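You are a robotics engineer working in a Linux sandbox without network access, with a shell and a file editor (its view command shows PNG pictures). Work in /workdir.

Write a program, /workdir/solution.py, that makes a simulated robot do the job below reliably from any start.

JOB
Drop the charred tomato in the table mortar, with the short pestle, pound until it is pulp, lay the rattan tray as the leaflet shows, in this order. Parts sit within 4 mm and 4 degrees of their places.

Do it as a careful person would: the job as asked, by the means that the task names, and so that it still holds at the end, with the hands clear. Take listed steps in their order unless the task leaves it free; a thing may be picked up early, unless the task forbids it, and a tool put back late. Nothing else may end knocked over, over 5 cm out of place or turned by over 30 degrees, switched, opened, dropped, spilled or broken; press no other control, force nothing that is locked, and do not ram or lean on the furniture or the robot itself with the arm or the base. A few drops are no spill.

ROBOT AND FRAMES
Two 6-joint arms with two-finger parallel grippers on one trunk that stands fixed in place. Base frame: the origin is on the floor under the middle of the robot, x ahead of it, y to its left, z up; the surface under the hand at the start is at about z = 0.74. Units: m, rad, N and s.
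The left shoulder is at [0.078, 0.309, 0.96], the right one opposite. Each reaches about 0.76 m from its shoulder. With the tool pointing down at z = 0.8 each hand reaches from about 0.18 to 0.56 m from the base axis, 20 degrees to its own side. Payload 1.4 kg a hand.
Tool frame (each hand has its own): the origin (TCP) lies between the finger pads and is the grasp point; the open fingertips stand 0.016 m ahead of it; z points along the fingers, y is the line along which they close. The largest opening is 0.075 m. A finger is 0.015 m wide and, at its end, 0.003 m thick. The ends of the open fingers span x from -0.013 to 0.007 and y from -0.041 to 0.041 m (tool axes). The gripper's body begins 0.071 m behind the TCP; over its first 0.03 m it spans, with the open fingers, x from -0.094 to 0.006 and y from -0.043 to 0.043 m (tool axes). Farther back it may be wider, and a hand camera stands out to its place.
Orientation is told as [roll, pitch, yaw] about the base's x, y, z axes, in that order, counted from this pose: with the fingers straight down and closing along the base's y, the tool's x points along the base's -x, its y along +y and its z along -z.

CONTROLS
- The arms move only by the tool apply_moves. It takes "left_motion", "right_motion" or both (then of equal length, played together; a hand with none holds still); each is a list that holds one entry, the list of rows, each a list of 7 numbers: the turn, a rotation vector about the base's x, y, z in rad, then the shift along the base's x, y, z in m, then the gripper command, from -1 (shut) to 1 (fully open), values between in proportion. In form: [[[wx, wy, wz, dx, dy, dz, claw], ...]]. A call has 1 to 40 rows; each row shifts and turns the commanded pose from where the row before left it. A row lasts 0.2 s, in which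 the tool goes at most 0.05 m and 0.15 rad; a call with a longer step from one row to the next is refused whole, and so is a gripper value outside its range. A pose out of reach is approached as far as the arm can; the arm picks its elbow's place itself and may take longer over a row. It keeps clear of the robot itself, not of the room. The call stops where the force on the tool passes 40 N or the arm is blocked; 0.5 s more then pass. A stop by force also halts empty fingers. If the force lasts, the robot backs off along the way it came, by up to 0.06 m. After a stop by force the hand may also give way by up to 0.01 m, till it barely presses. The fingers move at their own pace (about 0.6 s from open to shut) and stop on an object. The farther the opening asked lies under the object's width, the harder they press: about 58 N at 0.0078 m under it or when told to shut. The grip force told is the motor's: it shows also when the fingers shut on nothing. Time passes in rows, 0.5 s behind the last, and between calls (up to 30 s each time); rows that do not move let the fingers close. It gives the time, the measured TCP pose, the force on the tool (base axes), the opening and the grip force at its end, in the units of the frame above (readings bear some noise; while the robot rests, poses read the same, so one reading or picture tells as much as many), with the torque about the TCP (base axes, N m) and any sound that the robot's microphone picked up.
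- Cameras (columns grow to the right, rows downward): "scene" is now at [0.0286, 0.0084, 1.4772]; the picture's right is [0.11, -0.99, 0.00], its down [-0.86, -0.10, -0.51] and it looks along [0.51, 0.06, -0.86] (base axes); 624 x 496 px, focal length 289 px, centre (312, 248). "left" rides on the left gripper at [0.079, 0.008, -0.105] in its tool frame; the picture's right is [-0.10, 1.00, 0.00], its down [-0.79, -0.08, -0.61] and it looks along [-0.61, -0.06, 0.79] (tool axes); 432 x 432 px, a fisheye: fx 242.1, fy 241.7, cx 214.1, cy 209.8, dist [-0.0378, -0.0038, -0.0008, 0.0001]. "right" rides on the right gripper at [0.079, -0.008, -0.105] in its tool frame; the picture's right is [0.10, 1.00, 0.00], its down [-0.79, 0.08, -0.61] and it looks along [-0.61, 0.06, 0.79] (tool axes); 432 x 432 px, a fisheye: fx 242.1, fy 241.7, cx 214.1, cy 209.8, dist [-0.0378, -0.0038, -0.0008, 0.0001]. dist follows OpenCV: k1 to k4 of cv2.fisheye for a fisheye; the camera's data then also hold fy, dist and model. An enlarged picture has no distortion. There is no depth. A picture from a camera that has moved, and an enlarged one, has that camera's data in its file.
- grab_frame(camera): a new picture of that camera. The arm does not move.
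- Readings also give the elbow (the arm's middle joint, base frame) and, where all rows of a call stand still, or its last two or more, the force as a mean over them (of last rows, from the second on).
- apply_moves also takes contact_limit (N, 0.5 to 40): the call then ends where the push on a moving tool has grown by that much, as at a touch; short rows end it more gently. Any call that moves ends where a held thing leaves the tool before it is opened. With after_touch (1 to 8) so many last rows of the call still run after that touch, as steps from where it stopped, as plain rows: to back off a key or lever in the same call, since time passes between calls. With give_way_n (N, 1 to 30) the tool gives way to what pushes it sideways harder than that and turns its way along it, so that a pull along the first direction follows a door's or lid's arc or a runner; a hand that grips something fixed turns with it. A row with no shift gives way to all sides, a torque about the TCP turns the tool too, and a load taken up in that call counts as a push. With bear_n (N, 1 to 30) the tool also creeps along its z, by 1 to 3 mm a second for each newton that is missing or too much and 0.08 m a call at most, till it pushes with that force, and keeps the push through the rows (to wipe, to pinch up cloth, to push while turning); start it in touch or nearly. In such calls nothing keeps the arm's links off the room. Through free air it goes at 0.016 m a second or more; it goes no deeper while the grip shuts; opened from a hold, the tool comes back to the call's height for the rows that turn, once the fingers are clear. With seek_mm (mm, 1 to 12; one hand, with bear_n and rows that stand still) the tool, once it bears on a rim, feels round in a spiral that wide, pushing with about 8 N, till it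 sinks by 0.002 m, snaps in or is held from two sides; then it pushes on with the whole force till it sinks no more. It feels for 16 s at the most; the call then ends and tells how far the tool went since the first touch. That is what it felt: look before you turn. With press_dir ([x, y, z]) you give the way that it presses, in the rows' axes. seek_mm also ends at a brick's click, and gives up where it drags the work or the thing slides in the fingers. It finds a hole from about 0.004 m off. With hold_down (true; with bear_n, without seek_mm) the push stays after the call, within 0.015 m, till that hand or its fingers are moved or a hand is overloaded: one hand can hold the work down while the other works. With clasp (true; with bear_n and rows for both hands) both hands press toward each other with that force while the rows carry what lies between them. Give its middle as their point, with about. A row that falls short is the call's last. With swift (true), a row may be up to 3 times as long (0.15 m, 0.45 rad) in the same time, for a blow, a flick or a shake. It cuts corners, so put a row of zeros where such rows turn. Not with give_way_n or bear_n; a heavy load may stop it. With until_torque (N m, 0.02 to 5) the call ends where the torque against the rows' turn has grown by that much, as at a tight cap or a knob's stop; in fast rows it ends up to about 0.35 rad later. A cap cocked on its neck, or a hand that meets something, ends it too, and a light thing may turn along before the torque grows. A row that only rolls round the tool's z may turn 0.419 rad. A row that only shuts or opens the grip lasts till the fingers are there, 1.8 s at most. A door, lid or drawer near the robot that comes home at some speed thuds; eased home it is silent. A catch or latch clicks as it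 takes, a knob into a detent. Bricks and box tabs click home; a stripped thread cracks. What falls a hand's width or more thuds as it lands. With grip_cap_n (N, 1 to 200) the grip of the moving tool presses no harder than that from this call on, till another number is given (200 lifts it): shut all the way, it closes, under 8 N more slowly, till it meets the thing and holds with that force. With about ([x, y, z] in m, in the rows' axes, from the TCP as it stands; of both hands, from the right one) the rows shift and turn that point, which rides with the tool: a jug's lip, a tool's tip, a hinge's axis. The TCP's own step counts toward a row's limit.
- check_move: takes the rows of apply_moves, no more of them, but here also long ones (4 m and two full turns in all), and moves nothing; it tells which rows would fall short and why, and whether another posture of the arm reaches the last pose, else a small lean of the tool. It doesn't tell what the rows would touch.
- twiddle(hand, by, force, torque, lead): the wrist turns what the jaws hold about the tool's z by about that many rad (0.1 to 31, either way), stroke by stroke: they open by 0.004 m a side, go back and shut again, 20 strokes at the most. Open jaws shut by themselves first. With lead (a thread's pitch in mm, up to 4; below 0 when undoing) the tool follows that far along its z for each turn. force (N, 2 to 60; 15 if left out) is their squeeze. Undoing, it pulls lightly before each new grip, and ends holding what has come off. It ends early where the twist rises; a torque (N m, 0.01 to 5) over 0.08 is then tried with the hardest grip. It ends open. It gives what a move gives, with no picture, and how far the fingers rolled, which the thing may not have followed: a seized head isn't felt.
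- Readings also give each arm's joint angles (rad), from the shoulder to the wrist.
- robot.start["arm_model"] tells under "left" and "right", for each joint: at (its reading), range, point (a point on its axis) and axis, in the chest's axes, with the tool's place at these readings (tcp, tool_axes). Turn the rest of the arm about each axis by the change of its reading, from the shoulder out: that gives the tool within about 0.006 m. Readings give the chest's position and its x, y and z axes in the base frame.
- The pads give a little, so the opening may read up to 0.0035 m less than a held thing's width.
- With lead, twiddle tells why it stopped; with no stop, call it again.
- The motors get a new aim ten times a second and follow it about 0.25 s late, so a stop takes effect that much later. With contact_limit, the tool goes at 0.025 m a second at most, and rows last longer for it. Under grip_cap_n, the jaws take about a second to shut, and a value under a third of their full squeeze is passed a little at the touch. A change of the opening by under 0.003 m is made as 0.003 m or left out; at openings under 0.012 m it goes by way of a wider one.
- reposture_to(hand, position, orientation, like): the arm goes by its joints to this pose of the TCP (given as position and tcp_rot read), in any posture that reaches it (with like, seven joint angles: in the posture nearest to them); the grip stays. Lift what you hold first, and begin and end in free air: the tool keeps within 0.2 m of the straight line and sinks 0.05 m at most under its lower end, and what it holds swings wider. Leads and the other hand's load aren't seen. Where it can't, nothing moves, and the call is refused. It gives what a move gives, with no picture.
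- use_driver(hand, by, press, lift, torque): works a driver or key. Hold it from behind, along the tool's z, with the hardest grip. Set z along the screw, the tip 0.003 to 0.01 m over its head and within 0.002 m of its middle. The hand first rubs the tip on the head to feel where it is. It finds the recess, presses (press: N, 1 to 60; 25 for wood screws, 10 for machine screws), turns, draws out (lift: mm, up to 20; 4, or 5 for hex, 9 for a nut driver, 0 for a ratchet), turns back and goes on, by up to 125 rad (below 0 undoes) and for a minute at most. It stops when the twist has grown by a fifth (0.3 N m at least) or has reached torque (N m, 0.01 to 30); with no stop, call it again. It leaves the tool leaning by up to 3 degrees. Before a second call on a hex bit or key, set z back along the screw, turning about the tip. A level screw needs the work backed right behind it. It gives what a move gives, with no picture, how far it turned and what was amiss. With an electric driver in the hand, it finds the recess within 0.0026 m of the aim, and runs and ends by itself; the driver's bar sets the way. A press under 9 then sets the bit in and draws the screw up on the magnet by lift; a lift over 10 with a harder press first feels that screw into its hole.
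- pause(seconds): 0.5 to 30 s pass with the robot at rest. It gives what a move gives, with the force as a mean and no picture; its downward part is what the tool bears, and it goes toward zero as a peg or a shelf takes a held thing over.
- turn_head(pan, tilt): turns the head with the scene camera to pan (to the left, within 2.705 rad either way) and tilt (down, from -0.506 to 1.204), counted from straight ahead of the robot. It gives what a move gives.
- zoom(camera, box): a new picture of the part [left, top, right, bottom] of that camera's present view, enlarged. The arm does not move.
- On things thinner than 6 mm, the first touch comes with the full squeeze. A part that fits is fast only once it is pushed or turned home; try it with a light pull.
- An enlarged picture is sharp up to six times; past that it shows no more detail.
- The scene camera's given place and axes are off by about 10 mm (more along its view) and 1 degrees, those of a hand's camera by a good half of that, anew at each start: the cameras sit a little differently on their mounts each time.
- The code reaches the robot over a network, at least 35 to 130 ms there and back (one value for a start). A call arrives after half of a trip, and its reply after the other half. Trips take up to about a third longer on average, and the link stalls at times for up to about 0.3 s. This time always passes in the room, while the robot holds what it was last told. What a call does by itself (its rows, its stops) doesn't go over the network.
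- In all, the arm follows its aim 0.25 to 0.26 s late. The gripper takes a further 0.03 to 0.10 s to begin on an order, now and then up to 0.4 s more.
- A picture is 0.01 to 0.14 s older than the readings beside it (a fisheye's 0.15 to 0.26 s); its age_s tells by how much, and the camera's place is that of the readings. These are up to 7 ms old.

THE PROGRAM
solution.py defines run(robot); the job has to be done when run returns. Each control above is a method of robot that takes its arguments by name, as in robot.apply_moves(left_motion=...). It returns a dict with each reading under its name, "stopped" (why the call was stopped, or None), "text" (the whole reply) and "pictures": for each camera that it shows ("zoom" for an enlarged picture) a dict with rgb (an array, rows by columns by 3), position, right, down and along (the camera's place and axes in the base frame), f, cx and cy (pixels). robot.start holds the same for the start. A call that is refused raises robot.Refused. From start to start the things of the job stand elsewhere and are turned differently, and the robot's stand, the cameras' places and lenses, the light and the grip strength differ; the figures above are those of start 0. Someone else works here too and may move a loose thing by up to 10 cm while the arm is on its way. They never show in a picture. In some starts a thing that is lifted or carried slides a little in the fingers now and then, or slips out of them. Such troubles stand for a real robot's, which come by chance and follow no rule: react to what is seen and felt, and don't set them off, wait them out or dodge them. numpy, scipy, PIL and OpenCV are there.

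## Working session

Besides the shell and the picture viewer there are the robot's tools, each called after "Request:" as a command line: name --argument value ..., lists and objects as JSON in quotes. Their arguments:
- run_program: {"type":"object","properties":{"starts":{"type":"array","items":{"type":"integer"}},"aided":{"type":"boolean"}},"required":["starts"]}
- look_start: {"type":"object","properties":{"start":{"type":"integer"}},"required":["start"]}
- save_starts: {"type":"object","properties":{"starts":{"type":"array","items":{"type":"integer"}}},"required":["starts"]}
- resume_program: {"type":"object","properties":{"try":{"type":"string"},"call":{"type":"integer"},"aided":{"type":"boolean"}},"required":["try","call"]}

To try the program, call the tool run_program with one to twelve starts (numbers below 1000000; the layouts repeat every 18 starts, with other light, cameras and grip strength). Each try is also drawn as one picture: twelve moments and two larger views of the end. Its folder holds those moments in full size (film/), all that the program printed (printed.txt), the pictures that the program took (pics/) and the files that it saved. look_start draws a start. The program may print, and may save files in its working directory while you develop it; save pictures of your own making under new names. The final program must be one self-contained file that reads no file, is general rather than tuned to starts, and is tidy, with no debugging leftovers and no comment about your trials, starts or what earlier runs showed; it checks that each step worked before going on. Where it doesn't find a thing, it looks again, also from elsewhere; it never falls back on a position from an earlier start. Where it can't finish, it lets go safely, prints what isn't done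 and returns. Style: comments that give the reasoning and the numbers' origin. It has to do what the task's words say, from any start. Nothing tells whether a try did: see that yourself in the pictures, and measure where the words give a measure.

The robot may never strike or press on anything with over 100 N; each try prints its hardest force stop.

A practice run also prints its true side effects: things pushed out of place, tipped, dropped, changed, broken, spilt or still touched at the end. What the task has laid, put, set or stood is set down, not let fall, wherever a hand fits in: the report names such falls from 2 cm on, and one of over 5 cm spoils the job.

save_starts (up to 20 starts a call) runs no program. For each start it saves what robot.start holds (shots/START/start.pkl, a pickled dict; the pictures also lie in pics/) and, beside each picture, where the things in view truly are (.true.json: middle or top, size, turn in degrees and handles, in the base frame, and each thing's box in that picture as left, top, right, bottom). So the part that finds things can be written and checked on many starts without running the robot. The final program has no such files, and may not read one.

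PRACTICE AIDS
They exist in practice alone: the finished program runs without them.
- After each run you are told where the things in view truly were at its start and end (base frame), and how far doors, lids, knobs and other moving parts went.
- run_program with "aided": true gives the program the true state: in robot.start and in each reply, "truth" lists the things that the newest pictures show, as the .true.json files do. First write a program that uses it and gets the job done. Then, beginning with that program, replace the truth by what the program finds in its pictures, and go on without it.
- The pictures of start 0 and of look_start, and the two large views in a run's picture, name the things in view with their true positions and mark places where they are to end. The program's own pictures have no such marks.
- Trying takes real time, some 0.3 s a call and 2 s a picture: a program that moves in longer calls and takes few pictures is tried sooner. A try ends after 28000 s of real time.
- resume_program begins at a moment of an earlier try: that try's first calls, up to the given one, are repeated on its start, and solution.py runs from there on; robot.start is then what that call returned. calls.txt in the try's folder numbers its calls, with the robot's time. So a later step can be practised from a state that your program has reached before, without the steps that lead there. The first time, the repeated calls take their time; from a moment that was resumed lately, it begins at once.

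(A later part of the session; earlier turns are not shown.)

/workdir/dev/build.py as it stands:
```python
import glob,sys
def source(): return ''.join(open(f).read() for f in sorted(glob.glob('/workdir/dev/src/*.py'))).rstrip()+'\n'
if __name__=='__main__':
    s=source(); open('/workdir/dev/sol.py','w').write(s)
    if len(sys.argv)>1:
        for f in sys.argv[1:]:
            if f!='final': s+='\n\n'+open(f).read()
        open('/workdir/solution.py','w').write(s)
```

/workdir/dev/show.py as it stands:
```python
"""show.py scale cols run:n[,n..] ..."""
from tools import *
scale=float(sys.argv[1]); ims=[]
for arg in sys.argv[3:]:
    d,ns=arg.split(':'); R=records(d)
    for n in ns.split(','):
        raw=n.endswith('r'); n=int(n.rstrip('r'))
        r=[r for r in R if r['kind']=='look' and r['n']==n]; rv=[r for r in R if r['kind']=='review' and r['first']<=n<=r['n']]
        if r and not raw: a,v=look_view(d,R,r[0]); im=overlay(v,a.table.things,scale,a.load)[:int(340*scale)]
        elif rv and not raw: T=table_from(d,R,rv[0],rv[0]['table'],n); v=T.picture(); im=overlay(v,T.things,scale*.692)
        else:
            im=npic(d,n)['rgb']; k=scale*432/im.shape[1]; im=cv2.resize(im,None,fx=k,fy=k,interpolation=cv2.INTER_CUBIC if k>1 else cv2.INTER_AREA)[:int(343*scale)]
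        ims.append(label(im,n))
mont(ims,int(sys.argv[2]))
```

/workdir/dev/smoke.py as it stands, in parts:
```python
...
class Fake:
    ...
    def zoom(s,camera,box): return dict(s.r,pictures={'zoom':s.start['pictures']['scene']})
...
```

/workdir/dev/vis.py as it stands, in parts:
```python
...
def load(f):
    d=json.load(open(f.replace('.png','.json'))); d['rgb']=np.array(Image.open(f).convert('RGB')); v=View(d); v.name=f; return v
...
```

Request:
run_program --starts '[100,101,102,103,104,105,106,107,108,109]'

```text
start 100: the program ran to its end; ended at 801 s after 505 calls; force stops 0; side effects: none; picture: runs/018_start100/film.png
truly, at the start (base frame, m): charred tomato middle [0.552, -0.265, 0.761], turned -70.0 degrees; table mortar middle [0.412, -0.22, 0.786], turned -90.0 degrees; short pestle middle [0.542, -0.182, 0.815], turned -90.0 degrees; rattan tray middle [0.514, 0.051, 0.783], turned -88.0 degrees; rice basket middle [0.418, 0.338, 0.779], turned -90.0 degrees; sticky rice ball middle [0.382, -0.355, 0.767], turned -90.0 degrees; basket lid middle [0.418, 0.458, 0.771], turned -90.0 degrees; round aubergine middle [0.635, -0.355, 0.762], turned -90.0 degrees; rice basket middle [0.53, 0.338, 0.779], turned -90.0 degrees; sticky rice ball middle [0.467, -0.355, 0.767], turned -90.0 degrees; basket lid middle [0.53, 0.458, 0.771], turned -90.0 degrees; round aubergine middle [0.635, -0.28, 0.762], turned -90.0 degrees; rice basket middle [0.642, 0.338, 0.779], turned -90.0 degrees; sticky rice ball middle [0.552, -0.355, 0.767], turned -90.0 degrees; basket lid middle [0.642, 0.458, 0.771], turned -90.0 degrees; round aubergine middle [0.635, -0.205, 0.762], turned -90.0 degrees
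truly, at the end (base frame, m): table mortar middle [0.512, 0.051, 0.849], turned -46.0 degrees; short pestle middle [0.542, -0.18, 0.815], turned -90.0 degrees; rattan tray middle [0.514, 0.051, 0.783], turned -88.0 degrees; rice basket middle [0.626, 0.055, 0.842], turned -127.0 degrees; basket lid middle [0.625, 0.055, 0.876], turned -149.0 degrees; round aubergine middle [0.568, 0.156, 0.825], turned -21.0 degrees; rice basket middle [0.461, -0.049, 0.842], turned -140.0 degrees; basket lid middle [0.46, -0.049, 0.876], turned -149.0 degrees; round aubergine middle [0.576, -0.048, 0.825], turned -66.0 degrees; rice basket middle [0.454, 0.146, 0.842], turned -125.0 degrees; basket lid middle [0.452, 0.147, 0.876], turned -126.0 degrees; round aubergine middle [0.396, 0.048, 0.825], turned -55.0 degrees; basket tray middle [0.53, 0.398, 0.747], turned -90.0 degrees; serving tray middle [0.507, -0.27, 0.762], turned -90.0 degrees
Not done: a lid on each basket.

start 101: the program ran to its end; ended at 782 s after 477 calls; force stops 0; side effects: none; picture: runs/018_start101/film.png
truly, at the start (base frame, m): charred tomato middle [0.544, -0.427, 0.761], turned -68.0 degrees; table mortar middle [0.402, -0.386, 0.786], turned -88.0 degrees; short pestle middle [0.531, -0.344, 0.815], turned -88.0 degrees; rattan tray middle [0.527, -0.1, 0.783], turned -90.0 degrees; rice basket middle [0.403, 0.216, 0.779], turned -98.0 degrees; sticky rice ball middle [0.376, -0.522, 0.767], turned -88.0 degrees; basket lid middle [0.42, 0.335, 0.771], turned -98.0 degrees; round aubergine middle [0.629, -0.515, 0.762], turned -88.0 degrees; rice basket middle [0.514, 0.201, 0.779], turned -98.0 degrees; sticky rice ball middle [0.461, -0.519, 0.767],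 turned -88.0 degrees; basket lid middle [0.531, 0.32, 0.771], turned -98.0 degrees; round aubergine middle [0.627, -0.44, 0.762], turned -88.0 degrees; rice basket middle [0.625, 0.186, 0.779], turned -98.0 degrees; sticky rice ball middle [0.546, -0.517, 0.767], turned -88.0 degrees; basket lid middle [0.642, 0.304, 0.771], turned -98.0 degrees; round aubergine middle [0.625, -0.365, 0.762], turned -88.0 degrees
truly, at the end (base frame, m): table mortar middle [0.526, -0.1, 0.849], turned -48.0 degrees; short pestle middle [0.531, -0.344, 0.815], turned -88.0 degrees; rattan tray middle [0.527, -0.1, 0.783], turned -90.0 degrees; rice basket middle [0.64, -0.1, 0.842], turned -124.0 degrees; sticky rice ball middle [0.376, -0.522, 0.767], turned -88.0 degrees; basket lid middle [0.42, 0.335, 0.771], turned -98.0 degrees; round aubergine middle [0.585, 0.003, 0.825], turned -80.0 degrees; rice basket middle [0.523, 0.187, 0.783], turned 1.0 degrees; sticky rice ball middle [0.461, -0.519, 0.767], turned -88.0 degrees; basket lid middle [0.533, 0.333, 0.771], turned -100.0 degrees; round aubergine middle [0.408, -0.099, 0.825], turned -44.0 degrees; rice basket middle [0.47, -0.198, 0.842], turned -145.0 degrees; sticky rice ball middle [0.546, -0.517, 0.767], turned -88.0 degrees; basket lid middle [0.642, 0.304, 0.771], turned -98.0 degrees; round aubergine middle [0.586, -0.202, 0.825], turned -90.0 degrees; serving tray middle [0.499, -0.433, 0.762], turned -88.0 degrees
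Trying again: stopped in row 6 (left hand): the held thing left the tool; the commanded pose is now the measured one.
Trying again: a basket is not to be seen.
Trying again: a basket is not to be seen.
Trying again: a basket is not to be seen.
Trying again: a basket is not to be seen.
Trying again: a basket is not to be seen.
Trying again: a basket is not to be seen.
Trying again: a basket is not to be seen.
Trying again: a basket is not to be seen.
Trying again: a basket is not to be seen.
Trying again: a basket is not to be seen.
Giving up: too many attempts at one step.
Not done: a basket in each large ring.
Not done: a rice ball in each basket.
Not done: a lid on each basket.

start 102: the program ran to its end; ended at 1626 s after 961 calls; force stops 0; side effects: none; picture: runs/018_start102/film.png
truly, at the start (base frame, m): charred tomato middle [0.549, -0.272, 0.761], turned -68.0 degrees; table mortar middle [0.407, -0.233, 0.786], turned -88.0 degrees; short pestle middle [0.536, -0.19, 0.815], turned -88.0 degrees; rattan tray middle [0.534, 0.047, 0.783], turned -90.0 degrees; rice basket middle [0.381, 0.305, 0.779], turned -89.0 degrees; sticky rice ball middle [0.382, -0.368, 0.767], turned -88.0 degrees; basket lid middle [0.38, 0.425, 0.771], turned -89.0 degrees; round aubergine middle [0.634, -0.36, 0.762], turned -88.0 degrees; rice basket middle [0.493, 0.306, 0.779], turned -89.0 degrees; sticky rice ball middle [0.467, -0.366, 0.767], turned -88.0 degrees; basket lid middle [0.492, 0.426, 0.771], turned -89.0 degrees; round aubergine middle [0.632, -0.285, 0.762], turned -88.0 degrees; rice basket middle [0.605, 0.308, 0.779], turned -89.0 degrees; sticky rice ball middle [0.552, -0.363, 0.767], turned -88.0 degrees; basket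 lid middle [0.604, 0.428, 0.771], turned -89.0 degrees; round aubergine middle [0.629, -0.21, 0.762], turned -88.0 degrees
truly, at the end (base frame, m): table mortar middle [0.551, 0.047, 0.849], turned -93.0 degrees; short pestle middle [0.535, -0.19, 0.815], turned -88.0 degrees; rattan tray middle [0.552, 0.045, 0.783], turned -91.0 degrees; rice basket middle [0.428, -0.248, 0.779], turned -107.0 degrees; sticky rice ball middle [0.382, -0.368, 0.767], turned -88.0 degrees; basket lid middle [0.379, 0.428, 0.771], turned -90.0 degrees; round aubergine middle [0.611, 0.145, 0.825], turned -9.0 degrees; rice basket middle [0.397, 0.286, 0.783], turned 46.0 degrees; sticky rice ball middle [0.467, -0.366, 0.767], turned -88.0 degrees; basket lid middle [0.492, 0.426, 0.771], turned -89.0 degrees; round aubergine middle [0.607, -0.059, 0.825], turned -66.0 degrees; rice basket middle [0.561, 0.323, 0.779], turned -65.0 degrees; sticky rice ball middle [0.552, -0.363, 0.767], turned -88.0 degrees; basket lid middle [0.604, 0.428, 0.771], turned -89.0 degrees; round aubergine middle [0.433, 0.048, 0.825], turned -60.0 degrees; basket tray middle [0.493, 0.366, 0.747], turned -89.0 degrees
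truly, parts that move: hob front left knob turns from 180 (shut) to 0 (open) degrees: 180 at the start, 180 to 180 on the way, 180 at the end
Trying again: the basket cannot be set down as it is held.
Trying again: the basket does not go into its place.
Trying again: the basket does not go into its place.
Trying again: the left arm fell short.
Trying again: the basket cannot be set down as it is held.
Trying again: the basket cannot be set down as it is held.
Trying again: the basket cannot be set down as it is held.
Trying again: the basket cannot be set down as it is held.
Trying again: the basket cannot be set down as it is held.
Trying again: the basket cannot be set down as it is held.
Trying again: the basket does not go into its place.
Trying again: the basket cannot be set down as it is held.
Trying again: the basket cannot be set down as it is held.
Trying again: stopped in row 8 (left hand): the held thing left the tool; the commanded pose is now the measured one.
Trying again: the basket cannot be set down as it is held.
Trying again: the basket does not go into its place.
Trying again: the basket cannot be set down as it is held.
Trying again: the basket cannot be set down as it is held.
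Giving up: too many attempts at one step.
Not done: a basket in each large ring.
Not done: a rice ball in each basket.
Not done: a lid on each basket.

start 103: the program ran to its end; ended at 919 s after 600 calls; force stops 0; side effects: none; picture: runs/018_start103/film.png
truly, at the start (base frame, m): charred tomato middle [0.554, -0.233, 0.761], turned -65.0 degrees; table mortar middle [0.41, -0.201, 0.786], turned -85.0 degrees; short pestle middle [0.536, -0.151, 0.815], turned -85.0 degrees; rattan tray middle [0.497, 0.098, 0.783], turned -87.0 degrees; rice basket middle [0.376, 0.389, 0.779], turned -92.0 degrees; sticky rice ball middle [0.393, -0.338, 0.767], turned -85.0 degrees; basket lid middle [0.38, 0.509, 0.771], turned -92.0 degrees; round aubergine middle [0.645, -0.315, 0.762], turned -85.0 degrees; rice basket middle [0.488, 0.385, 0.779], turned -92.0 degrees; sticky rice ball middle [0.477, -0.331, 0.767], turned -85.0 degrees; basket lid middle [0.492, 0.505, 0.771], turned -92.0 degrees; round aubergine middle [0.638, -0.241, 0.762], turned -85.0 degrees; rice basket middle [0.6, 0.382, 0.779], turned -92.0 degrees; sticky rice ball middle [0.562, -0.323, 0.767], turned -85.0 degrees; basket lid middle [0.604, 0.502, 0.771], turned -92.0 degrees; round aubergine middle [0.631, -0.166, 0.762], turned -85.0 degrees
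truly, at the end (base frame, m): table mortar middle [0.497, 0.098, 0.849], turned -84.0 degrees; short pestle middle [0.536, -0.149, 0.815], turned -85.0 degrees; rattan tray middle [0.497, 0.098, 0.783], turned -87.0 degrees; rice basket middle [0.609, 0.103, 0.842], turned -129.0 degrees; sticky rice ball middle [0.435, 0.191, 0.842], turned -25.0 degrees; basket lid middle [0.61, 0.102, 0.876], turned -142.0 degrees; round aubergine middle [0.551, 0.204, 0.825], turned -9.0 degrees; rice basket middle [0.444, -0.002, 0.842], turned -144.0 degrees; basket lid middle [0.444, -0.002, 0.876], turned -153.0 degrees; round aubergine middle [0.561, -0.001, 0.825], turned -61.0 degrees; rice basket middle [0.435, 0.193, 0.842], turned -110.0 degrees; basket lid middle [0.435, 0.192, 0.876], turned -126.0 degrees; round aubergine middle [0.382, 0.095, 0.825], turned -56.0 degrees; basket tray middle [0.49, 0.445, 0.747], turned -92.0 degrees
Trying again: the rice ball has slid in the fingers.
Trying again: the rice ball has slid in the fingers.

start 104: the program ran to its end; ended at 966 s after 619 calls; force stops 0; side effects: none; picture: runs/018_start104/film.png
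truly, at the start (base frame, m): charred tomato middle [0.55, -0.25, 0.761], turned -66.0 degrees; table mortar middle [0.407, -0.216, 0.786], turned -86.0 degrees; short pestle middle [0.533, -0.168, 0.815], turned -86.0 degrees; rattan tray middle [0.53, 0.086, 0.783], turned -95.0 degrees; rice basket middle [0.401, 0.38, 0.779], turned -95.0 degrees; sticky rice ball middle [0.387, -0.353, 0.767], turned -86.0 degrees; basket lid middle [0.411, 0.5, 0.771], turned -95.0 degrees; round aubergine middle [0.64, -0.333, 0.762], turned -86.0 degrees; rice basket middle [0.513, 0.371, 0.779], turned -95.0 degrees; sticky rice ball middle [0.472, -0.346, 0.767], turned -86.0 degrees; basket lid middle [0.522, 0.491, 0.771], turned -95.0 degrees; round aubergine middle [0.634, -0.258, 0.762], turned -86.0 degrees; rice basket middle [0.624, 0.362, 0.779], turned -95.0 degrees; sticky rice ball middle [0.557, -0.34, 0.767], turned -86.0 degrees; basket lid middle [0.634, 0.481, 0.771], turned -95.0 degrees; round aubergine middle [0.628, -0.183, 0.762], turned -86.0 degrees
truly, at the end (base frame, m): table mortar middle [0.529, 0.086, 0.849], turned -83.0 degrees; short pestle middle [0.533, -0.167, 0.815], turned -85.0 degrees; rattan tray middle [0.53, 0.086, 0.783], turned -95.0 degrees; rice basket middle [0.639, 0.076, 0.842], turned -132.0 degrees; basket lid middle [0.482, 0.185, 0.876], turned -137.0 degrees; round aubergine middle [0.412, 0.095, 0.825], turned -55.0 degrees; rice basket middle [0.482, 0.186, 0.842], turned -113.0 degrees; basket lid middle [0.638, 0.076, 0.876], turned -155.0 degrees; round aubergine middle [0.598, 0.182, 0.825], turned -15.0 degrees; rice basket middle [0.465, -0.008, 0.842], turned -135.0 degrees; sticky rice ball middle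 [0.467, -0.006, 0.842], turned -46.0 degrees; basket lid middle [0.464, -0.007, 0.876], turned -147.0 degrees; round aubergine middle [0.581, -0.023, 0.825], turned -77.0 degrees; basket tray middle [0.517, 0.431, 0.747], turned -95.0 degrees
Trying again: the basket cannot be set down as it is held.
Trying again: the rice ball has slid in the fingers.
Trying again: the rice ball has slid in the fingers.

start 105: the program ran to its end; ended at 718 s after 475 calls; force stops 0; side effects: none; picture: runs/018_start105/film.png
truly, at the start (base frame, m): charred tomato middle [0.502, -0.215, 0.761], turned -70.0 degrees; table mortar middle [0.362, -0.17, 0.786], turned -90.0 degrees; short pestle middle [0.492, -0.132, 0.815], turned -90.0 degrees; rattan tray middle [0.477, 0.1, 0.783], turned -90.0 degrees; rice basket middle [0.362, 0.375, 0.779], turned -88.0 degrees; sticky rice ball middle [0.332, -0.305, 0.767], turned -90.0 degrees; basket lid middle [0.357, 0.495, 0.771], turned -88.0 degrees; round aubergine middle [0.585, -0.305, 0.762], turned -90.0 degrees; rice basket middle [0.474, 0.379, 0.779], turned -88.0 degrees; sticky rice ball middle [0.417, -0.305, 0.767], turned -90.0 degrees; basket lid middle [0.469, 0.499, 0.771], turned -88.0 degrees; round aubergine middle [0.585, -0.23, 0.762], turned -90.0 degrees; rice basket middle [0.585, 0.383, 0.779], turned -88.0 degrees; sticky rice ball middle [0.502, -0.305, 0.767], turned -90.0 degrees; basket lid middle [0.581, 0.503, 0.771], turned -88.0 degrees; round aubergine middle [0.585, -0.155, 0.762], turned -90.0 degrees
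truly, at the end (base frame, m): table mortar middle [0.478, 0.099, 0.849], turned -50.0 degrees; short pestle middle [0.492, -0.133, 0.815], turned -90.0 degrees; rattan tray middle [0.477, 0.1, 0.783], turned -90.0 degrees; rice basket middle [0.42, 0.003, 0.842], turned -147.0 degrees; basket lid middle [0.59, 0.1, 0.876], turned -143.0 degrees; round aubergine middle [0.535, 0.202, 0.825], turned -19.0 degrees; rice basket middle [0.591, 0.1, 0.842], turned -118.0 degrees; basket lid middle [0.422, 0.196, 0.876], turned -130.0 degrees; round aubergine middle [0.537, -0.001, 0.825], turned -66.0 degrees; rice basket middle [0.421, 0.197, 0.842], turned -110.0 degrees; basket lid middle [0.421, 0.002, 0.876], turned -149.0 degrees; round aubergine middle [0.359, 0.101, 0.825], turned -52.0 degrees; basket tray middle [0.471, 0.439, 0.747], turned -88.0 degrees; serving tray middle [0.457, -0.22, 0.762], turned -90.0 degrees

start 106: the program ran to its end; ended at 752 s after 504 calls; force stops 1, the hardest at 40 N; side effects: none; picture: runs/018_start106/film.png
truly, at the start (base frame, m): charred tomato middle [0.5, -0.321, 0.761], turned -71.0 degrees; table mortar middle [0.361, -0.274, 0.786], turned -91.0 degrees; short pestle middle [0.491, -0.238, 0.815], turned -91.0 degrees; rattan tray middle [0.477, 0.0, 0.783], turned -90.0 degrees; rice basket middle [0.373, 0.288, 0.779], turned -89.0 degrees; sticky rice ball middle [0.328, -0.408, 0.767], turned -91.0 degrees; basket lid middle [0.372, 0.408, 0.771], turned -89.0 degrees; round aubergine middle [0.581, -0.413, 0.762], turned -91.0 degrees; rice basket middle [0.485, 0.289, 0.779], turned -89.0 degrees; sticky rice ball middle [0.413, -0.41, 0.767], turned -91.0 degrees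; basket lid middle [0.484, 0.409, 0.771], turned -89.0 degrees; round aubergine middle [0.582, -0.338, 0.762], turned -91.0 degrees; rice basket middle [0.597, 0.29, 0.779], turned -89.0 degrees; sticky rice ball middle [0.498, -0.411, 0.767], turned -91.0 degrees; basket lid middle [0.596, 0.41, 0.771], turned -89.0 degrees; round aubergine middle [0.584, -0.263, 0.762], turned -91.0 degrees
truly, at the end (base frame, m): table mortar middle [0.477, 0.004, 0.849], turned -69.0 degrees; short pestle middle [0.492, -0.239, 0.815], turned -91.0 degrees; rattan tray middle [0.477, 0.0, 0.783], turned -90.0 degrees; rice basket middle [0.591, -0.001, 0.842], turned -119.0 degrees; basket lid middle [0.421, 0.097, 0.876], turned -138.0 degrees; round aubergine middle [0.536, 0.103, 0.825], turned -18.0 degrees; rice basket middle [0.419, -0.098, 0.842], turned -139.0 degrees; basket lid middle [0.59, -0.001, 0.876], turned -133.0 degrees; round aubergine middle [0.537, -0.102, 0.825], turned -65.0 degrees; rice basket middle [0.421, 0.098, 0.842], turned -116.0 degrees; basket lid middle [0.419, -0.098, 0.876], turned -149.0 degrees; round aubergine middle [0.358, 0.001, 0.825], turned -63.0 degrees; basket tray middle [0.484, 0.349, 0.747], turned -89.0 degrees; serving tray middle [0.455, -0.325, 0.762], turned -91.0 degrees

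start 107: the program ran to its end; ended at 800 s after 500 calls; force stops 0; side effects: none; picture: runs/018_start107/film.png
truly, at the start (base frame, m): charred tomato middle [0.452, -0.265, 0.761], turned -70.0 degrees; table mortar middle [0.312, -0.22, 0.786], turned -90.0 degrees; short pestle middle [0.442, -0.182, 0.815], turned -90.0 degrees; rattan tray middle [0.427, 0.05, 0.783], turned -90.0 degrees; rice basket middle [0.33, 0.307, 0.779], turned -87.0 degrees; sticky rice ball middle [0.282, -0.355, 0.767], turned -90.0 degrees; basket lid middle [0.323, 0.427, 0.771], turned -87.0 degrees; round aubergine middle [0.535, -0.355, 0.762], turned -90.0 degrees; rice basket middle [0.442, 0.313, 0.779], turned -87.0 degrees; sticky rice ball middle [0.367, -0.355, 0.767], turned -90.0 degrees; basket lid middle [0.435, 0.433, 0.771], turned -87.0 degrees; round aubergine middle [0.535, -0.28, 0.762], turned -90.0 degrees; rice basket middle [0.554, 0.319, 0.779], turned -87.0 degrees; sticky rice ball middle [0.452, -0.355, 0.767], turned -90.0 degrees; basket lid middle [0.547, 0.439, 0.771], turned -87.0 degrees; round aubergine middle [0.535, -0.205, 0.762], turned -90.0 degrees
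truly, at the end (base frame, m): table mortar middle [0.427, 0.051, 0.849], turned -84.0 degrees; short pestle middle [0.444, -0.182, 0.815], turned -90.0 degrees; rattan tray middle [0.427, 0.05, 0.783], turned -90.0 degrees; rice basket middle [0.372, -0.047, 0.842], turned -159.0 degrees; basket lid middle [0.37, 0.146, 0.876], turned -149.0 degrees; round aubergine middle [0.485, -0.051, 0.825], turned -53.0 degrees; rice basket middle [0.537, 0.051, 0.842], turned -109.0 degrees; basket lid middle [0.535, 0.05, 0.876], turned -132.0 degrees; round aubergine middle [0.486, 0.153, 0.825], turned -11.0 degrees; rice basket middle [0.369, 0.147, 0.842], turned -109.0 degrees; basket lid middle [0.371, -0.048, 0.876], turned -150.0 degrees; round aubergine middle [0.309, 0.051, 0.825], turned -47.0 degrees; basket tray middle [0.438, 0.373, 0.747], turned -87.0 degrees; serving tray middle [0.407, -0.27, 0.762], turned -90.0 degrees
Not done: a basket in each large ring.

start 108: the program ran to its end; ended at 847 s after 534 calls; force stops 0; side effects: none; picture: runs/018_start108/film.png
truly, at the start (base frame, m): charred tomato middle [0.548, -0.279, 0.761], turned -68.0 degrees; table mortar middle [0.406, -0.24, 0.786], turned -88.0 degrees; short pestle middle [0.535, -0.197, 0.815], turned -88.0 degrees; rattan tray middle [0.537, 0.037, 0.783], turned -91.0 degrees; rice basket middle [0.402, 0.325, 0.779], turned -91.0 degrees; sticky rice ball middle [0.381, -0.376, 0.767], turned -88.0 degrees; basket lid middle [0.404, 0.445, 0.771], turned -91.0 degrees; round aubergine middle [0.634, -0.367, 0.762], turned -88.0 degrees; rice basket middle [0.514, 0.324, 0.779], turned -91.0 degrees; sticky rice ball middle [0.466, -0.373,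 0.767], turned -88.0 degrees; basket lid middle [0.516, 0.444, 0.771], turned -91.0 degrees; round aubergine middle [0.631, -0.292, 0.762], turned -88.0 degrees; rice basket middle [0.626, 0.322, 0.779], turned -91.0 degrees; sticky rice ball middle [0.551, -0.37, 0.767], turned -88.0 degrees; basket lid middle [0.628, 0.442, 0.771], turned -91.0 degrees; round aubergine middle [0.629, -0.217, 0.762], turned -88.0 degrees
truly, at the end (base frame, m): table mortar middle [0.536, 0.038, 0.849], turned -30.0 degrees; short pestle middle [0.535, -0.196, 0.815], turned -88.0 degrees; rattan tray middle [0.537, 0.037, 0.783], turned -91.0 degrees; rice basket middle [0.652, 0.035, 0.842], turned -127.0 degrees; basket lid middle [0.653, 0.034, 0.876], turned -167.0 degrees; round aubergine middle [0.596, -0.064, 0.825], turned -70.0 degrees; rice basket middle [0.482, 0.135, 0.842], turned -112.0 degrees; basket lid middle [0.483, 0.134, 0.876], turned -128.0 degrees; round aubergine middle [0.599, 0.139, 0.825], turned -22.0 degrees; rice basket middle [0.481, -0.06, 0.842], turned -142.0 degrees; basket lid middle [0.48, -0.06, 0.876], turned -144.0 degrees; round aubergine middle [0.419, 0.038, 0.825], turned -61.0 degrees; basket tray middle [0.515, 0.384, 0.747], turned -91.0 degrees; serving tray middle [0.503, -0.286, 0.762], turned -88.0 degrees
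Trying again: the aubergine is not where it was.

start 109: the program ran to its end; ended at 746 s after 476 calls; force stops 0; side effects: none; picture: runs/018_start109/film.png
truly, at the start (base frame, m): charred tomato middle [0.507, -0.291, 0.761], turned -64.0 degrees; table mortar middle [0.363, -0.263, 0.786], turned -84.0 degrees; short pestle middle [0.488, -0.21, 0.815], turned -84.0 degrees; rattan tray middle [0.483, 0.04, 0.783], turned -90.0 degrees; rice basket middle [0.356, 0.338, 0.779], turned -81.0 degrees; sticky rice ball middle [0.348, -0.4, 0.767], turned -84.0 degrees; basket lid middle [0.338, 0.456, 0.771], turned -81.0 degrees; round aubergine middle [0.6, -0.372, 0.762], turned -84.0 degrees; rice basket middle [0.467, 0.355, 0.779], turned -81.0 degrees; sticky rice ball middle [0.433, -0.391, 0.767], turned -84.0 degrees; basket lid middle [0.449, 0.473, 0.771], turned -81.0 degrees; round aubergine middle [0.591, -0.297, 0.762], turned -84.0 degrees; rice basket middle [0.578, 0.372, 0.779], turned -81.0 degrees; sticky rice ball middle [0.517, -0.381, 0.767], turned -84.0 degrees; basket lid middle [0.559, 0.491, 0.771], turned -81.0 degrees; round aubergine middle [0.583, -0.223, 0.762], turned -84.0 degrees
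truly, at the end (base frame, m): table mortar middle [0.482, 0.039, 0.849], turned -57.0 degrees; short pestle middle [0.49, -0.21, 0.815], turned -84.0 degrees; rattan tray middle [0.483, 0.04, 0.783], turned -90.0 degrees; rice basket middle [0.426, -0.059, 0.842], turned -140.0 degrees; basket lid middle [0.427, 0.137, 0.876], turned -137.0 degrees; round aubergine middle [0.541, -0.063, 0.825], turned -49.0 degrees; rice basket middle [0.595, 0.038, 0.842], turned -110.0 degrees; basket lid middle [0.593, 0.037, 0.876], turned -133.0 degrees; round aubergine middle [0.543, 0.142, 0.825], turned 16.0 degrees; rice basket middle [0.427, 0.137, 0.842], turned -107.0 degrees; basket lid middle [0.425, -0.06, 0.876], turned -147.0 degrees; round aubergine middle [0.364, 0.039, 0.825], turned -66.0 degrees; basket tray middle [0.458, 0.414, 0.747], turned -81.0 degrees; serving tray middle [0.463, -0.302, 0.762], turned -84.0 degrees
```

```bash
cd /workdir/runs; ls 018_start102 018_start102/film; ls 018_start102/pics | grep png | tr '\n' ' ' | cut -c1-600; sed -n '1,3p;230,240p' 018_start102/calls.txt; grep -v -E "apply_moves$|grab_frame$|zoom$" 018_start10[126]/calls.txt | cut -c1-200 | head -20
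```

```text
018_start102:
calls.txt
film
film.png
pics
printed.txt
solution.py

018_start102/film:
00_0s.png
01_58s.png
02_98s.png
03_155s.png
04_252s.png
05_358s.png
06_553s.png
07_714s.png
08_904s.png
09_1133s.png
10_1340s.png
11_1626s.png
000_left.png 000_right.png 000_scene.png 002_scene.png 003_zoom.png 004_scene.png 005_zoom.png 006_zoom.png 007_zoom.png 010_left.png 012_left.png 015_left.png 017_left.png 022_right.png 024_right.png 027_right.png 029_right.png 032_zoom.png 033_zoom.png 034_zoom.png 035_zoom.png 036_zoom.png 039_right.png 041_right.png 045_right.png 048_right.png 050_right.png 063_right.png 068_zoom.png 069_zoom.png 070_zoom.png 071_zoom.png 074_right.png 077_right.png 083_right.png 085_right.png 097_right.png 1008_zoom.png 1009_zoom.png 1010_zoom.png 1011_zoom.png 1012_zoom.png 1014_left.png 1017_right.png 1
1 2.6 s apply_moves
2 2.9 s grab_frame
3 3.3 s zoom
230 368.1 s apply_moves
231 369.5 s apply_moves
232 371.1 s apply_moves
233 375.9 s apply_moves
234 376.0 s zoom
235 376.6 s zoom
236 376.8 s zoom
237 382.6 s apply_moves
238 382.7 s grab_frame
239 384.2 s apply_moves
240 385.9 s apply_moves
```

View /workdir/runs/018_start102/film.png

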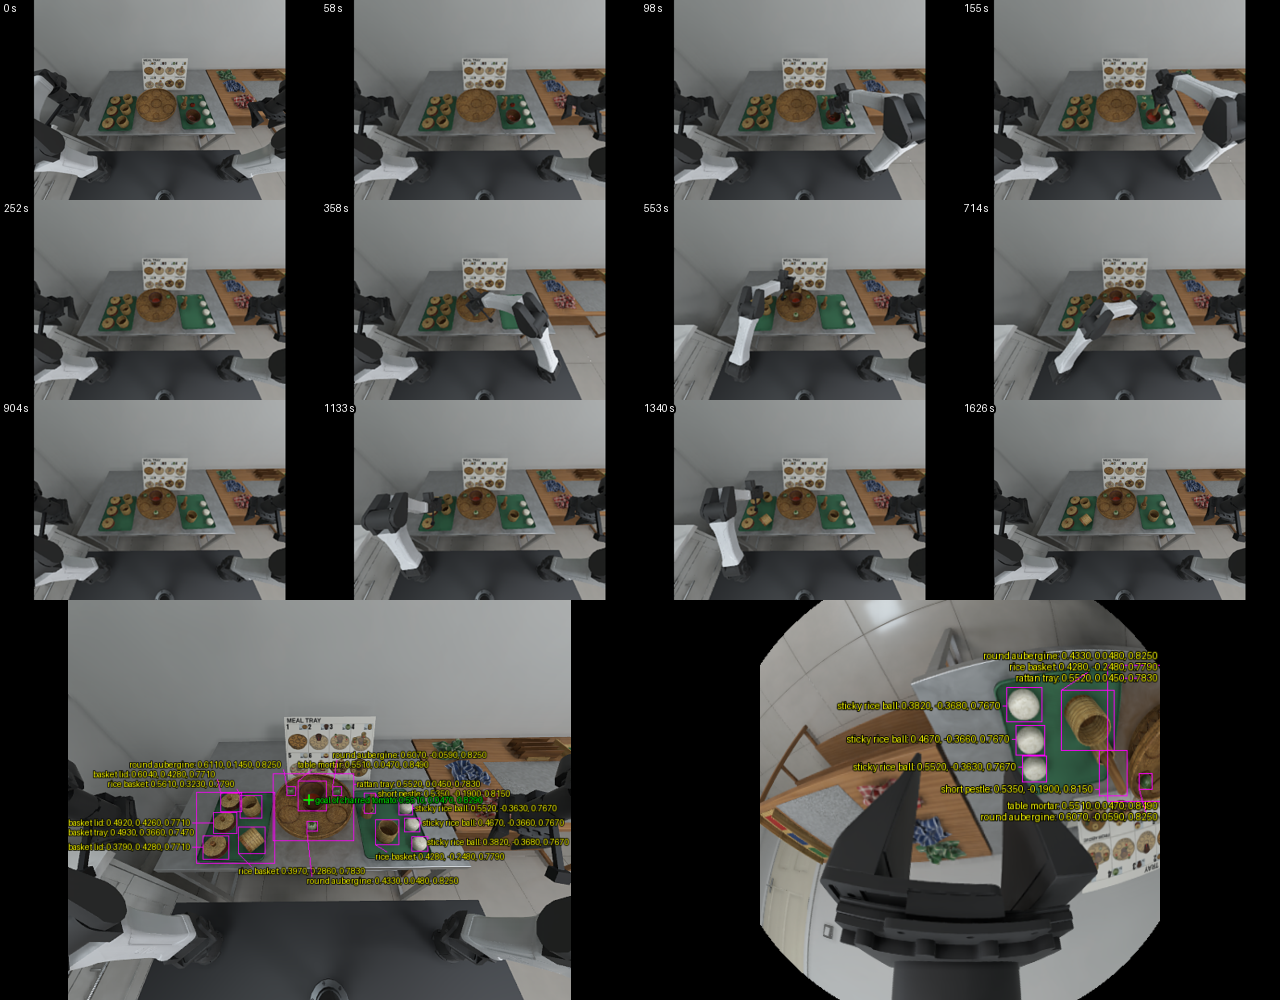

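```bash
cd /workdir/dev; python - <<'EOF'
import glob,json,os
last=None
for f in sorted(glob.glob('/workdir/runs/018_start102/pics/*zoom.json'),key=lambda f:int(os.path.basename(f).split('_')[0])):
    d=json.load(open(f))
    if abs(d['cx']-312)<250:
        k=(round(d['cx']),round(d['cy']),round(d['f']))
        if last is None or abs(k[1]-last[1])>1: print(os.path.basename(f),k); last=k
EOF
python build.py wrap.py
```

```text
003_zoom.json (354, 221, 1130)
032_zoom.json (354, 224, 1130)
474_zoom.json (351, 241, 1143)
486_zoom.json (351, 244, 1146)
```

Request:
run_program --starts '[101,102,106,107]' --aided true

```text
start 101: the program ran to its end; ended at 884 s after 552 calls; force stops 0; side effects: pk basket1 on the floor; picture: runs/019_start101/film.png
truly, at the start (base frame, m): charred tomato middle [0.544, -0.427, 0.761], turned -68.0 degrees; table mortar middle [0.402, -0.386, 0.786], turned -88.0 degrees; short pestle middle [0.531, -0.344, 0.815], turned -88.0 degrees; rattan tray middle [0.527, -0.1, 0.783], turned -90.0 degrees; rice basket middle [0.403, 0.216, 0.779], turned -98.0 degrees; sticky rice ball middle [0.376, -0.522, 0.767], turned -88.0 degrees; basket lid middle [0.42, 0.335, 0.771], turned -98.0 degrees; round aubergine middle [0.629, -0.515, 0.762], turned -88.0 degrees; rice basket middle [0.514, 0.201, 0.779], turned -98.0 degrees; sticky rice ball middle [0.461, -0.519, 0.767], turned -88.0 degrees; basket lid middle [0.531, 0.32, 0.771], turned -98.0 degrees; round aubergine middle [0.627, -0.44, 0.762], turned -88.0 degrees; rice basket middle [0.625, 0.186, 0.779], turned -98.0 degrees; sticky rice ball middle [0.546, -0.517, 0.767], turned -88.0 degrees; basket lid middle [0.642, 0.304, 0.771], turned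 -98.0 degrees; round aubergine middle [0.625, -0.365, 0.762], turned -88.0 degrees
truly, at the end (base frame, m): table mortar middle [0.526, -0.1, 0.849], turned -49.0 degrees; short pestle middle [0.53, -0.343, 0.815], turned -88.0 degrees; rattan tray middle [0.527, -0.1, 0.783], turned -90.0 degrees; rice basket middle [0.64, -0.099, 0.842], turned -127.0 degrees; sticky rice ball middle [0.376, -0.522, 0.767], turned -88.0 degrees; basket lid middle [0.42, 0.335, 0.771], turned -98.0 degrees; round aubergine middle [0.409, -0.1, 0.825], turned -31.0 degrees; sticky rice ball middle [0.454, -0.463, 0.767], turned -87.0 degrees; basket lid middle [0.531, 0.32, 0.771], turned -98.0 degrees; round aubergine middle [0.588, 0.002, 0.825], turned -86.0 degrees; rice basket middle [0.47, -0.198, 0.842], turned -153.0 degrees; sticky rice ball middle [0.546, -0.517, 0.767], turned -88.0 degrees; basket lid middle [0.642, 0.304, 0.771], turned -98.0 degrees; round aubergine middle [0.585, -0.202, 0.825], turned -84.0 degrees; serving tray middle [0.499, -0.433, 0.762], turned -88.0 degrees; basket tray middle [0.523, 0.26, 0.747], turned -98.0 degrees
Trying again: the basket does not go into its place.
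Trying again: the basket is not between the fingers.
Trying again: the basket cannot be set down as it is held.
Trying again: a basket is not to be seen.
Trying again: a basket is not to be seen.
Trying again: a basket is not to be seen.
Trying again: a basket is not to be seen.
Trying again: a basket is not to be seen.
Trying again: a basket is not to be seen.
Trying again: a basket is not to be seen.
Trying again: a basket is not to be seen.
Trying again: a basket is not to be seen.
Trying again: a basket is not to be seen.
Giving up: too many attempts at one step.
Not done: a basket in each large ring.
Not done: a rice ball in each basket.
Not done: a lid on each basket.

start 102: the program ran to its end; ended at 959 s after 631 calls; force stops 0; side effects: none; picture: runs/019_start102/film.png
truly, at the start (base frame, m): charred tomato middle [0.549, -0.272, 0.761], turned -68.0 degrees; table mortar middle [0.407, -0.233, 0.786], turned -88.0 degrees; short pestle middle [0.536, -0.19, 0.815], turned -88.0 degrees; rattan tray middle [0.534, 0.047, 0.783], turned -90.0 degrees; rice basket middle [0.381, 0.305, 0.779], turned -89.0 degrees; sticky rice ball middle [0.382, -0.368, 0.767], turned -88.0 degrees; basket lid middle [0.38, 0.425, 0.771], turned -89.0 degrees; round aubergine middle [0.634, -0.36, 0.762], turned -88.0 degrees; rice basket middle [0.493, 0.306, 0.779], turned -89.0 degrees; sticky rice ball middle [0.467, -0.366, 0.767], turned -88.0 degrees; basket lid middle [0.492, 0.426, 0.771], turned -89.0 degrees; round aubergine middle [0.632, -0.285, 0.762], turned -88.0 degrees; rice basket middle [0.605, 0.308, 0.779], turned -89.0 degrees; sticky rice ball middle [0.552, -0.363, 0.767], turned -88.0 degrees; basket lid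 middle [0.604, 0.428, 0.771], turned -89.0 degrees; round aubergine middle [0.629, -0.21, 0.762], turned -88.0 degrees
truly, at the end (base frame, m): table mortar middle [0.534, 0.049, 0.849], turned -91.0 degrees; short pestle middle [0.535, -0.189, 0.815], turned -88.0 degrees; rattan tray middle [0.534, 0.047, 0.783], turned -90.0 degrees; rice basket middle [0.649, 0.046, 0.842], turned -101.0 degrees; sticky rice ball middle [0.476, 0.144, 0.842], turned -28.0 degrees; basket lid middle [0.648, 0.047, 0.876], turned -157.0 degrees; round aubergine middle [0.593, 0.15, 0.825], turned -7.0 degrees; rice basket middle [0.477, -0.05, 0.842], turned -131.0 degrees; basket lid middle [0.476, -0.05, 0.876], turned -146.0 degrees; round aubergine middle [0.593, -0.055, 0.825], turned -64.0 degrees; rice basket middle [0.477, 0.144, 0.842], turned -104.0 degrees; basket lid middle [0.476, 0.143, 0.876], turned -124.0 degrees; round aubergine middle [0.414, 0.045, 0.825], turned -57.0 degrees; basket tray middle [0.493, 0.366, 0.747], turned -89.0 degrees; serving tray middle [0.504, -0.279, 0.762], turned -88.0 degrees
Trying again: the basket cannot be set down as it is held.
Trying again: the rice ball has slid in the fingers.

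start 106: the program ran to its end; ended at 729 s after 482 calls; force stops 0; side effects: none; picture: runs/019_start106/film.png
truly, at the start (base frame, m): charred tomato middle [0.5, -0.321, 0.761], turned -71.0 degrees; table mortar middle [0.361, -0.274, 0.786], turned -91.0 degrees; short pestle middle [0.491, -0.238, 0.815], turned -91.0 degrees; rattan tray middle [0.477, 0.0, 0.783], turned -90.0 degrees; rice basket middle [0.373, 0.288, 0.779], turned -89.0 degrees; sticky rice ball middle [0.328, -0.408, 0.767], turned -91.0 degrees; basket lid middle [0.372, 0.408, 0.771], turned -89.0 degrees; round aubergine middle [0.581, -0.413, 0.762], turned -91.0 degrees; rice basket middle [0.485, 0.289, 0.779], turned -89.0 degrees; sticky rice ball middle [0.413, -0.41, 0.767], turned -91.0 degrees; basket lid middle [0.484, 0.409, 0.771], turned -89.0 degrees; round aubergine middle [0.582, -0.338, 0.762], turned -91.0 degrees; rice basket middle [0.597, 0.29, 0.779], turned -89.0 degrees; sticky rice ball middle [0.498, -0.411, 0.767], turned -91.0 degrees; basket lid middle [0.596, 0.41, 0.771], turned -89.0 degrees; round aubergine middle [0.584, -0.263, 0.762], turned -91.0 degrees
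truly, at the end (base frame, m): table mortar middle [0.474, 0.0, 0.849], turned -63.0 degrees; short pestle middle [0.492, -0.238, 0.815], turned -91.0 degrees; rattan tray middle [0.477, 0.0, 0.783], turned -90.0 degrees; rice basket middle [0.588, 0.0, 0.842], turned -117.0 degrees; basket lid middle [0.42, -0.099, 0.876], turned -157.0 degrees; round aubergine middle [0.535, 0.103, 0.825], turned -36.0 degrees; rice basket middle [0.42, -0.098, 0.842], turned -138.0 degrees; basket lid middle [0.586, 0.0, 0.876], turned -134.0 degrees; round aubergine middle [0.537, -0.102, 0.825], turned -65.0 degrees; rice basket middle [0.42, 0.098, 0.842], turned -112.0 degrees; basket lid middle [0.42, 0.097, 0.876], turned -130.0 degrees; round aubergine middle [0.358, 0.0, 0.825], turned -69.0 degrees; basket tray middle [0.484, 0.349, 0.747], turned -89.0 degrees; serving tray middle [0.455, -0.325, 0.762], turned -91.0 degrees

start 107: the program ran to its end; ended at 783 s after 495 calls; force stops 0; side effects: none; picture: runs/019_start107/film.png
truly, at the start (base frame, m): charred tomato middle [0.452, -0.265, 0.761], turned -70.0 degrees; table mortar middle [0.312, -0.22, 0.786], turned -90.0 degrees; short pestle middle [0.442, -0.182, 0.815], turned -90.0 degrees; rattan tray middle [0.427, 0.05, 0.783], turned -90.0 degrees; rice basket middle [0.33, 0.307, 0.779], turned -87.0 degrees; sticky rice ball middle [0.282, -0.355, 0.767], turned -90.0 degrees; basket lid middle [0.323, 0.427, 0.771], turned -87.0 degrees; round aubergine middle [0.535, -0.355, 0.762], turned -90.0 degrees; rice basket middle [0.442, 0.313, 0.779], turned -87.0 degrees; sticky rice ball middle [0.367, -0.355, 0.767], turned -90.0 degrees; basket lid middle [0.435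, 0.433, 0.771], turned -87.0 degrees; round aubergine middle [0.535, -0.28, 0.762], turned -90.0 degrees; rice basket middle [0.554, 0.319, 0.779], turned -87.0 degrees; sticky rice ball middle [0.452, -0.355, 0.767], turned -90.0 degrees; basket lid middle [0.547, 0.439, 0.771], turned -87.0 degrees; round aubergine middle [0.535, -0.205, 0.762], turned -90.0 degrees
truly, at the end (base frame, m): table mortar middle [0.425, 0.053, 0.849], turned -77.0 degrees; short pestle middle [0.441, -0.183, 0.815], turned -90.0 degrees; rattan tray middle [0.427, 0.05, 0.783], turned -90.0 degrees; rice basket middle [0.37, -0.05, 0.842], turned -160.0 degrees; basket lid middle [0.37, -0.051, 0.876], turned -175.0 degrees; round aubergine middle [0.486, -0.052, 0.825], turned -53.0 degrees; rice basket middle [0.54, 0.05, 0.842], turned -109.0 degrees; basket lid middle [0.54, 0.05, 0.876], turned -132.0 degrees; round aubergine middle [0.486, 0.152, 0.825], turned -11.0 degrees; rice basket middle [0.371, 0.147, 0.842], turned -112.0 degrees; basket lid middle [0.371, 0.146, 0.876], turned -129.0 degrees; round aubergine middle [0.308, 0.049, 0.825], turned -20.0 degrees; basket tray middle [0.438, 0.373, 0.747], turned -87.0 degrees; serving tray middle [0.407, -0.27, 0.762], turned -90.0 degrees
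Trying again: the aubergine is not where it was.
```

```bash
cd /workdir/runs; awk '/PICK left basket/{f=1} f' 019_start101/log.txt | grep -v "gripped w [2-9][0-9]" | grep -E "PICK|PUT|held|lower|release|SETBACK|review|DONE|gripped" | head -95 | sed 's/look .* held/held/' | cut -c1-110 | awk '/gripped/{g=$5"/"$7; next} {print $0, g; g=""}'
```

```text
263 394 PICK left basket [507.9 215.6 745. ] tilt 45 
271 408   held [-1.2 -2.4 -1.5] [-1.7 -1.6 -1.8] lean 0.5 6.2/39.7
271 408  PUT [ 468.  -183.6  808.5] 
273 416   held [ 0.3  5.9 13.3] [ 4.2  0.6 11.9] lean 5.2 1.7/24.0
275 418   held [-2.5  2.5 -1.4] [-2.3 -1.3  1.6] lean 4.4 1.7/24.4
280 424   lower 3 [ 0.8 -2.6 11.8] F [0.3 0.  5.1] 
283 427   held [-0.  0.  0.] [0. 0. 0.] lean 0.7 1.7/24.0
287 432   lower 3 [ 1.9 -2.2 12.5] F [ 1.9 -1.6  4.5] 
290 435   held [-0.  0.  0.] [0. 0. 0.] lean 0.7 1.7/23.7
296 441   lower 3 [ 1.2 -2.  12.2] F [ 0.3 -1.1  5.4] 
299 444   held [0. 0. 0.] [0. 0. 0.] lean 0.7 1.7/23.7
305 451   lower 3 [ 2.  -3.2 11.9] F [1.2 0.2 7.7] 
308 454   held [0. 0. 0.] [0. 0. 0.] lean 1.0 1.7/23.0
314 460   lower 3 [ 1.3 -1.6 12.2] F [ 0.5 -0.5  7.8] 
317 464   held [-0. -0.  0.] [0. 0. 0.] lean 0.2 1.7/23.3
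322 469   lower 3 [ 0.4 -1.3 11.5] F [0.3 1.2 9.4] 
323 471 SETBACK the basket does not go into its place 
325 483 SETBACK the basket is not between the fingers 
326 486 SETBACK the basket is not between the fingers 
332 488 review 
341 514 PICK left basket [619.3 201.6 745. ] tilt 45 
353 530   held [-1.8 -0.3  0.7] [-0.5 -1.4  1.4] lean 1.4 6.2/23.5
353 530  PUT [ 468.  -183.6  808.5] 
353 530 SETBACK the basket cannot be set down as it is held 
360 538 review 
360 538  PUT [619.4 201.2 745. ] 
362 545   held [-0.  0. -0.] [0. 0. 0.] lean 0.4 6.2/23.2
364 547   held [0. 0. 0.] [0. 0. 0.] lean 0.1 6.2/23.1
367 551   lower 3 [1.7 0.8 1. ] F [1.8 0.3 0.6] 
367 551   release off [1.7 0.8 1. ] lean 0.4 F [1.8 0.3 0.6] 
375 558 review 
384 584 PICK left basket [621.5 201.6 745. ] tilt 45 
395 600   held [ 0.4 -0.9 -1.5] [-2.5 -1.1 -2.1] lean 0.3 6.4/28.5
395 600  PUT [ 468.  -183.6  808.5] 
397 609   held [0. 0. 0.] [0. 0. 0.] lean 1.1 6.2/27.9
399 611   held [ 0.  0. -0.] [0. 0. 0.] lean 0.2 6.2/28.1
404 617   lower 3 [-0.1 -0.1  1.4] F [-1.2  1.4 -0.8] 
404 617   release off [-0.1 -0.1  1.4] lean 0.2 F [-1.2  1.4 -0.8] 
412 626 review 
412 626 DONE basket [-0.6 -0.9 -0. ] 
412 626 SETBACK a basket is not to be seen 
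417 626 review 
426 654 SETBACK a basket is not to be seen 
431 654 review 
440 679 SETBACK a basket is not to be seen 
445 679 review 
454 705 SETBACK a basket is not to be seen 
459 705 review 
468 730 SETBACK a basket is not to be seen 
473 730 review 
482 755 SETBACK a basket is not to be seen 
487 755 review 
496 781 SETBACK a basket is not to be seen 
501 781 review 
510 806 SETBACK a basket is not to be seen 
515 806 review 
524 832 SETBACK a basket is not to be seen 
529 832 review 
538 858 SETBACK a basket is not to be seen 
543 858 review 
552 884 SETBACK too many attempts at one step 
```

```bash
cd /workdir/dev; cat slides.py raw.py; python raw.py 019_start101 left basket 269-284 | cut -c1-150; KEEP=1 python show.py 1 3 019_start101:271,273,275,283,353,395
```

```text
from tools import *
for d in sorted(sum([glob.glob(f'/workdir/runs/{a}*') for a in sys.argv[1:]],[])):
    out=[]
    for r in records(d):
        if r['kind']=='look' and r['arm']['hold'] and r['before']['arm']['hold']:
            a,b=r['before']['arm']['hold'],r['arm']['hold']; dp=(Thing(*b).middle-Thing(*a).middle)*1e3; dr=np.degrees(np.cross(a[2][:,2],b[2][:,2]))
            if norm(dp)>(6 if a[0] in('tomato','mortar','pestle') else 3) or norm(dr)>(7 if a[0]=='mortar' else 4): out.append(f"{r['n']}{a[0][:3]}{np.round(dp).astype(int)}{np.round(dr).astype(int) if a[0] not in ROUND else ''}".replace('  ',' ').replace('[ ','['))
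    print(d[14:],*out)
"""raw.py run hand kind a-b ..."""
from chk import *
d,h,kind=sys.argv[1:4]; R=records(d)
for rng in sys.argv[4:]:
  a,b=map(int,rng.split('-')); pos=np.zeros(3)
  for r in R:
    if r['kind']!='call': continue
    o=r['reply']; pos=np.array(o.get(h+'_position',pos))
    if a<=r['n']<=b:
        s=f"{r['n']} "
        if h+'_motion' in r['args']: m=np.array(r['args'][h+'_motion'][0]); s+=f"{len(m)} rows {np.round(m[:,3:6].sum(0)*1e3,1)} open {(m[0,6]+1)*37.5:.0f} -> {np.round(pos*1e3,1)} w {o[h+'_grip_width']*1e3:.1f} f {o[h+'_grip_force']} F {o[h+'_ft_force']} t {o['time']} {(o['stopped'] or '')[:18]} {[l for l in o['text'].split(chr(10)) if 'heard' in l] or ''}"
        L=[x for x in items(o.get('truth') or []) if KIND.get(x['name'])==kind]
        if L: x=min(L,key=lambda x:norm(x['centre']-pos)); s+=f" TRUE {x['centre']} tilt {x['tilt']}"
        if len(s)>5: print(s)
269 8 rows [0. 0. 0.] open 0 -> [508.9 160.8 801.9] w 6.2 f 40.1 F [0.1, 0.6, 1.2] t 406.6   TRUE [0.513, 0.199, 0.78] tilt 1
270 5 rows [ 0.1  0.4 40.4] open 0 -> [505.5 163.3 834.3] w 6.2 f 39.7 F [-1.1, 0.5, -1.0] t 408.2   TRUE [0.508, 0.2, 0.812] tilt 1
271  TRUE [0.508, 0.2, 0.812] tilt 1
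272 31 rows [ -69.8 -377.9   61.9] open 0 -> [ 438.2 -214.5  903.8] w 1.7 f 24.0 F [-0.2, -0.4, 0.7] t 416.2   TRUE [0.478, -0.2, 0.852] tilt 5
273  TRUE [0.478, -0.2, 0.852] tilt 5
274 4 rows [-3.5  3.3 -5.7] open 0 -> [ 437.3 -213.7  898. ] w 1.7 f 24.4 F [1.3, -0.3, 0.6] t 418.3   TRUE [0.475, -0.202, 0.846] tilt 5
275  TRUE [0.475, -0.202, 0.846] tilt 5
276 2 rows [-1.6  2.6  0.3] open 0 -> [ 433.4 -210.8  899.8] w 1.7 f 23.6 F [-2.3, 3.8, -1.4] t 419.9   TRUE [0.467, -0.201, 0.844] tilt 2
277 2 rows [ 2.8  0.3 -1.3] open 0 -> [ 436.7 -210.9  898.8] w 1.7 f 23.5 F [-2.0, 1.9, -0.3] t 420.9   TRUE [0.47, -0.201, 0.843] tilt 2
278 2 rows [-0.   0.6 -6. ] open 0 -> [ 436.5 -211.5  896.8] w 1.7 f 23.8 F [1.5, -2.0, 1.8] t 421.9   TRUE [0.471, -0.201, 0.842] tilt 0
279 2 rows [-0.   1.2 -6. ] open 0 -> [ 436.8 -211.5  896.4] w 1.7 f 23.9 F [0.5, -2.0, 3.7] t 422.9   TRUE [0.471, -0.201, 0.842] tilt 0
280 2 rows [-0.3  1.5 -6. ] open 0 -> [ 436.9 -211.3  896. ] w 1.7 f 24.4 F [0.3, 0.0, 5.1] t 423.8   TRUE [0.471, -0.201, 0.842] tilt 0
281 4 rows [ 0.5 -2.2  9.1] open 0 -> [ 436.5 -211.5  896.5] w 1.7 f 23.9 F [0.4, -0.6, 2.1] t 425.2   TRUE [0.471, -0.201, 0.842] tilt 0
282 6 rows [0.4 0.8 0.9] open 0 -> [ 437.1 -212.   897.5] w 1.7 f 24.0 F [-1.4, 2.8, -0.9] t 427.0   TRUE [0.472, -0.201, 0.843] tilt 1
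283  TRUE [0.472, -0.201, 0.843] tilt 1
284 2 rows [-0.8  1.2 -0.4] open 0 -> [ 436.7 -210.9  896.7] w 1.7 f 23.3 F [-1.3, 1.2, 0.3] t 428.6   TRUE [0.472, -0.2, 0.842] tilt 0
```

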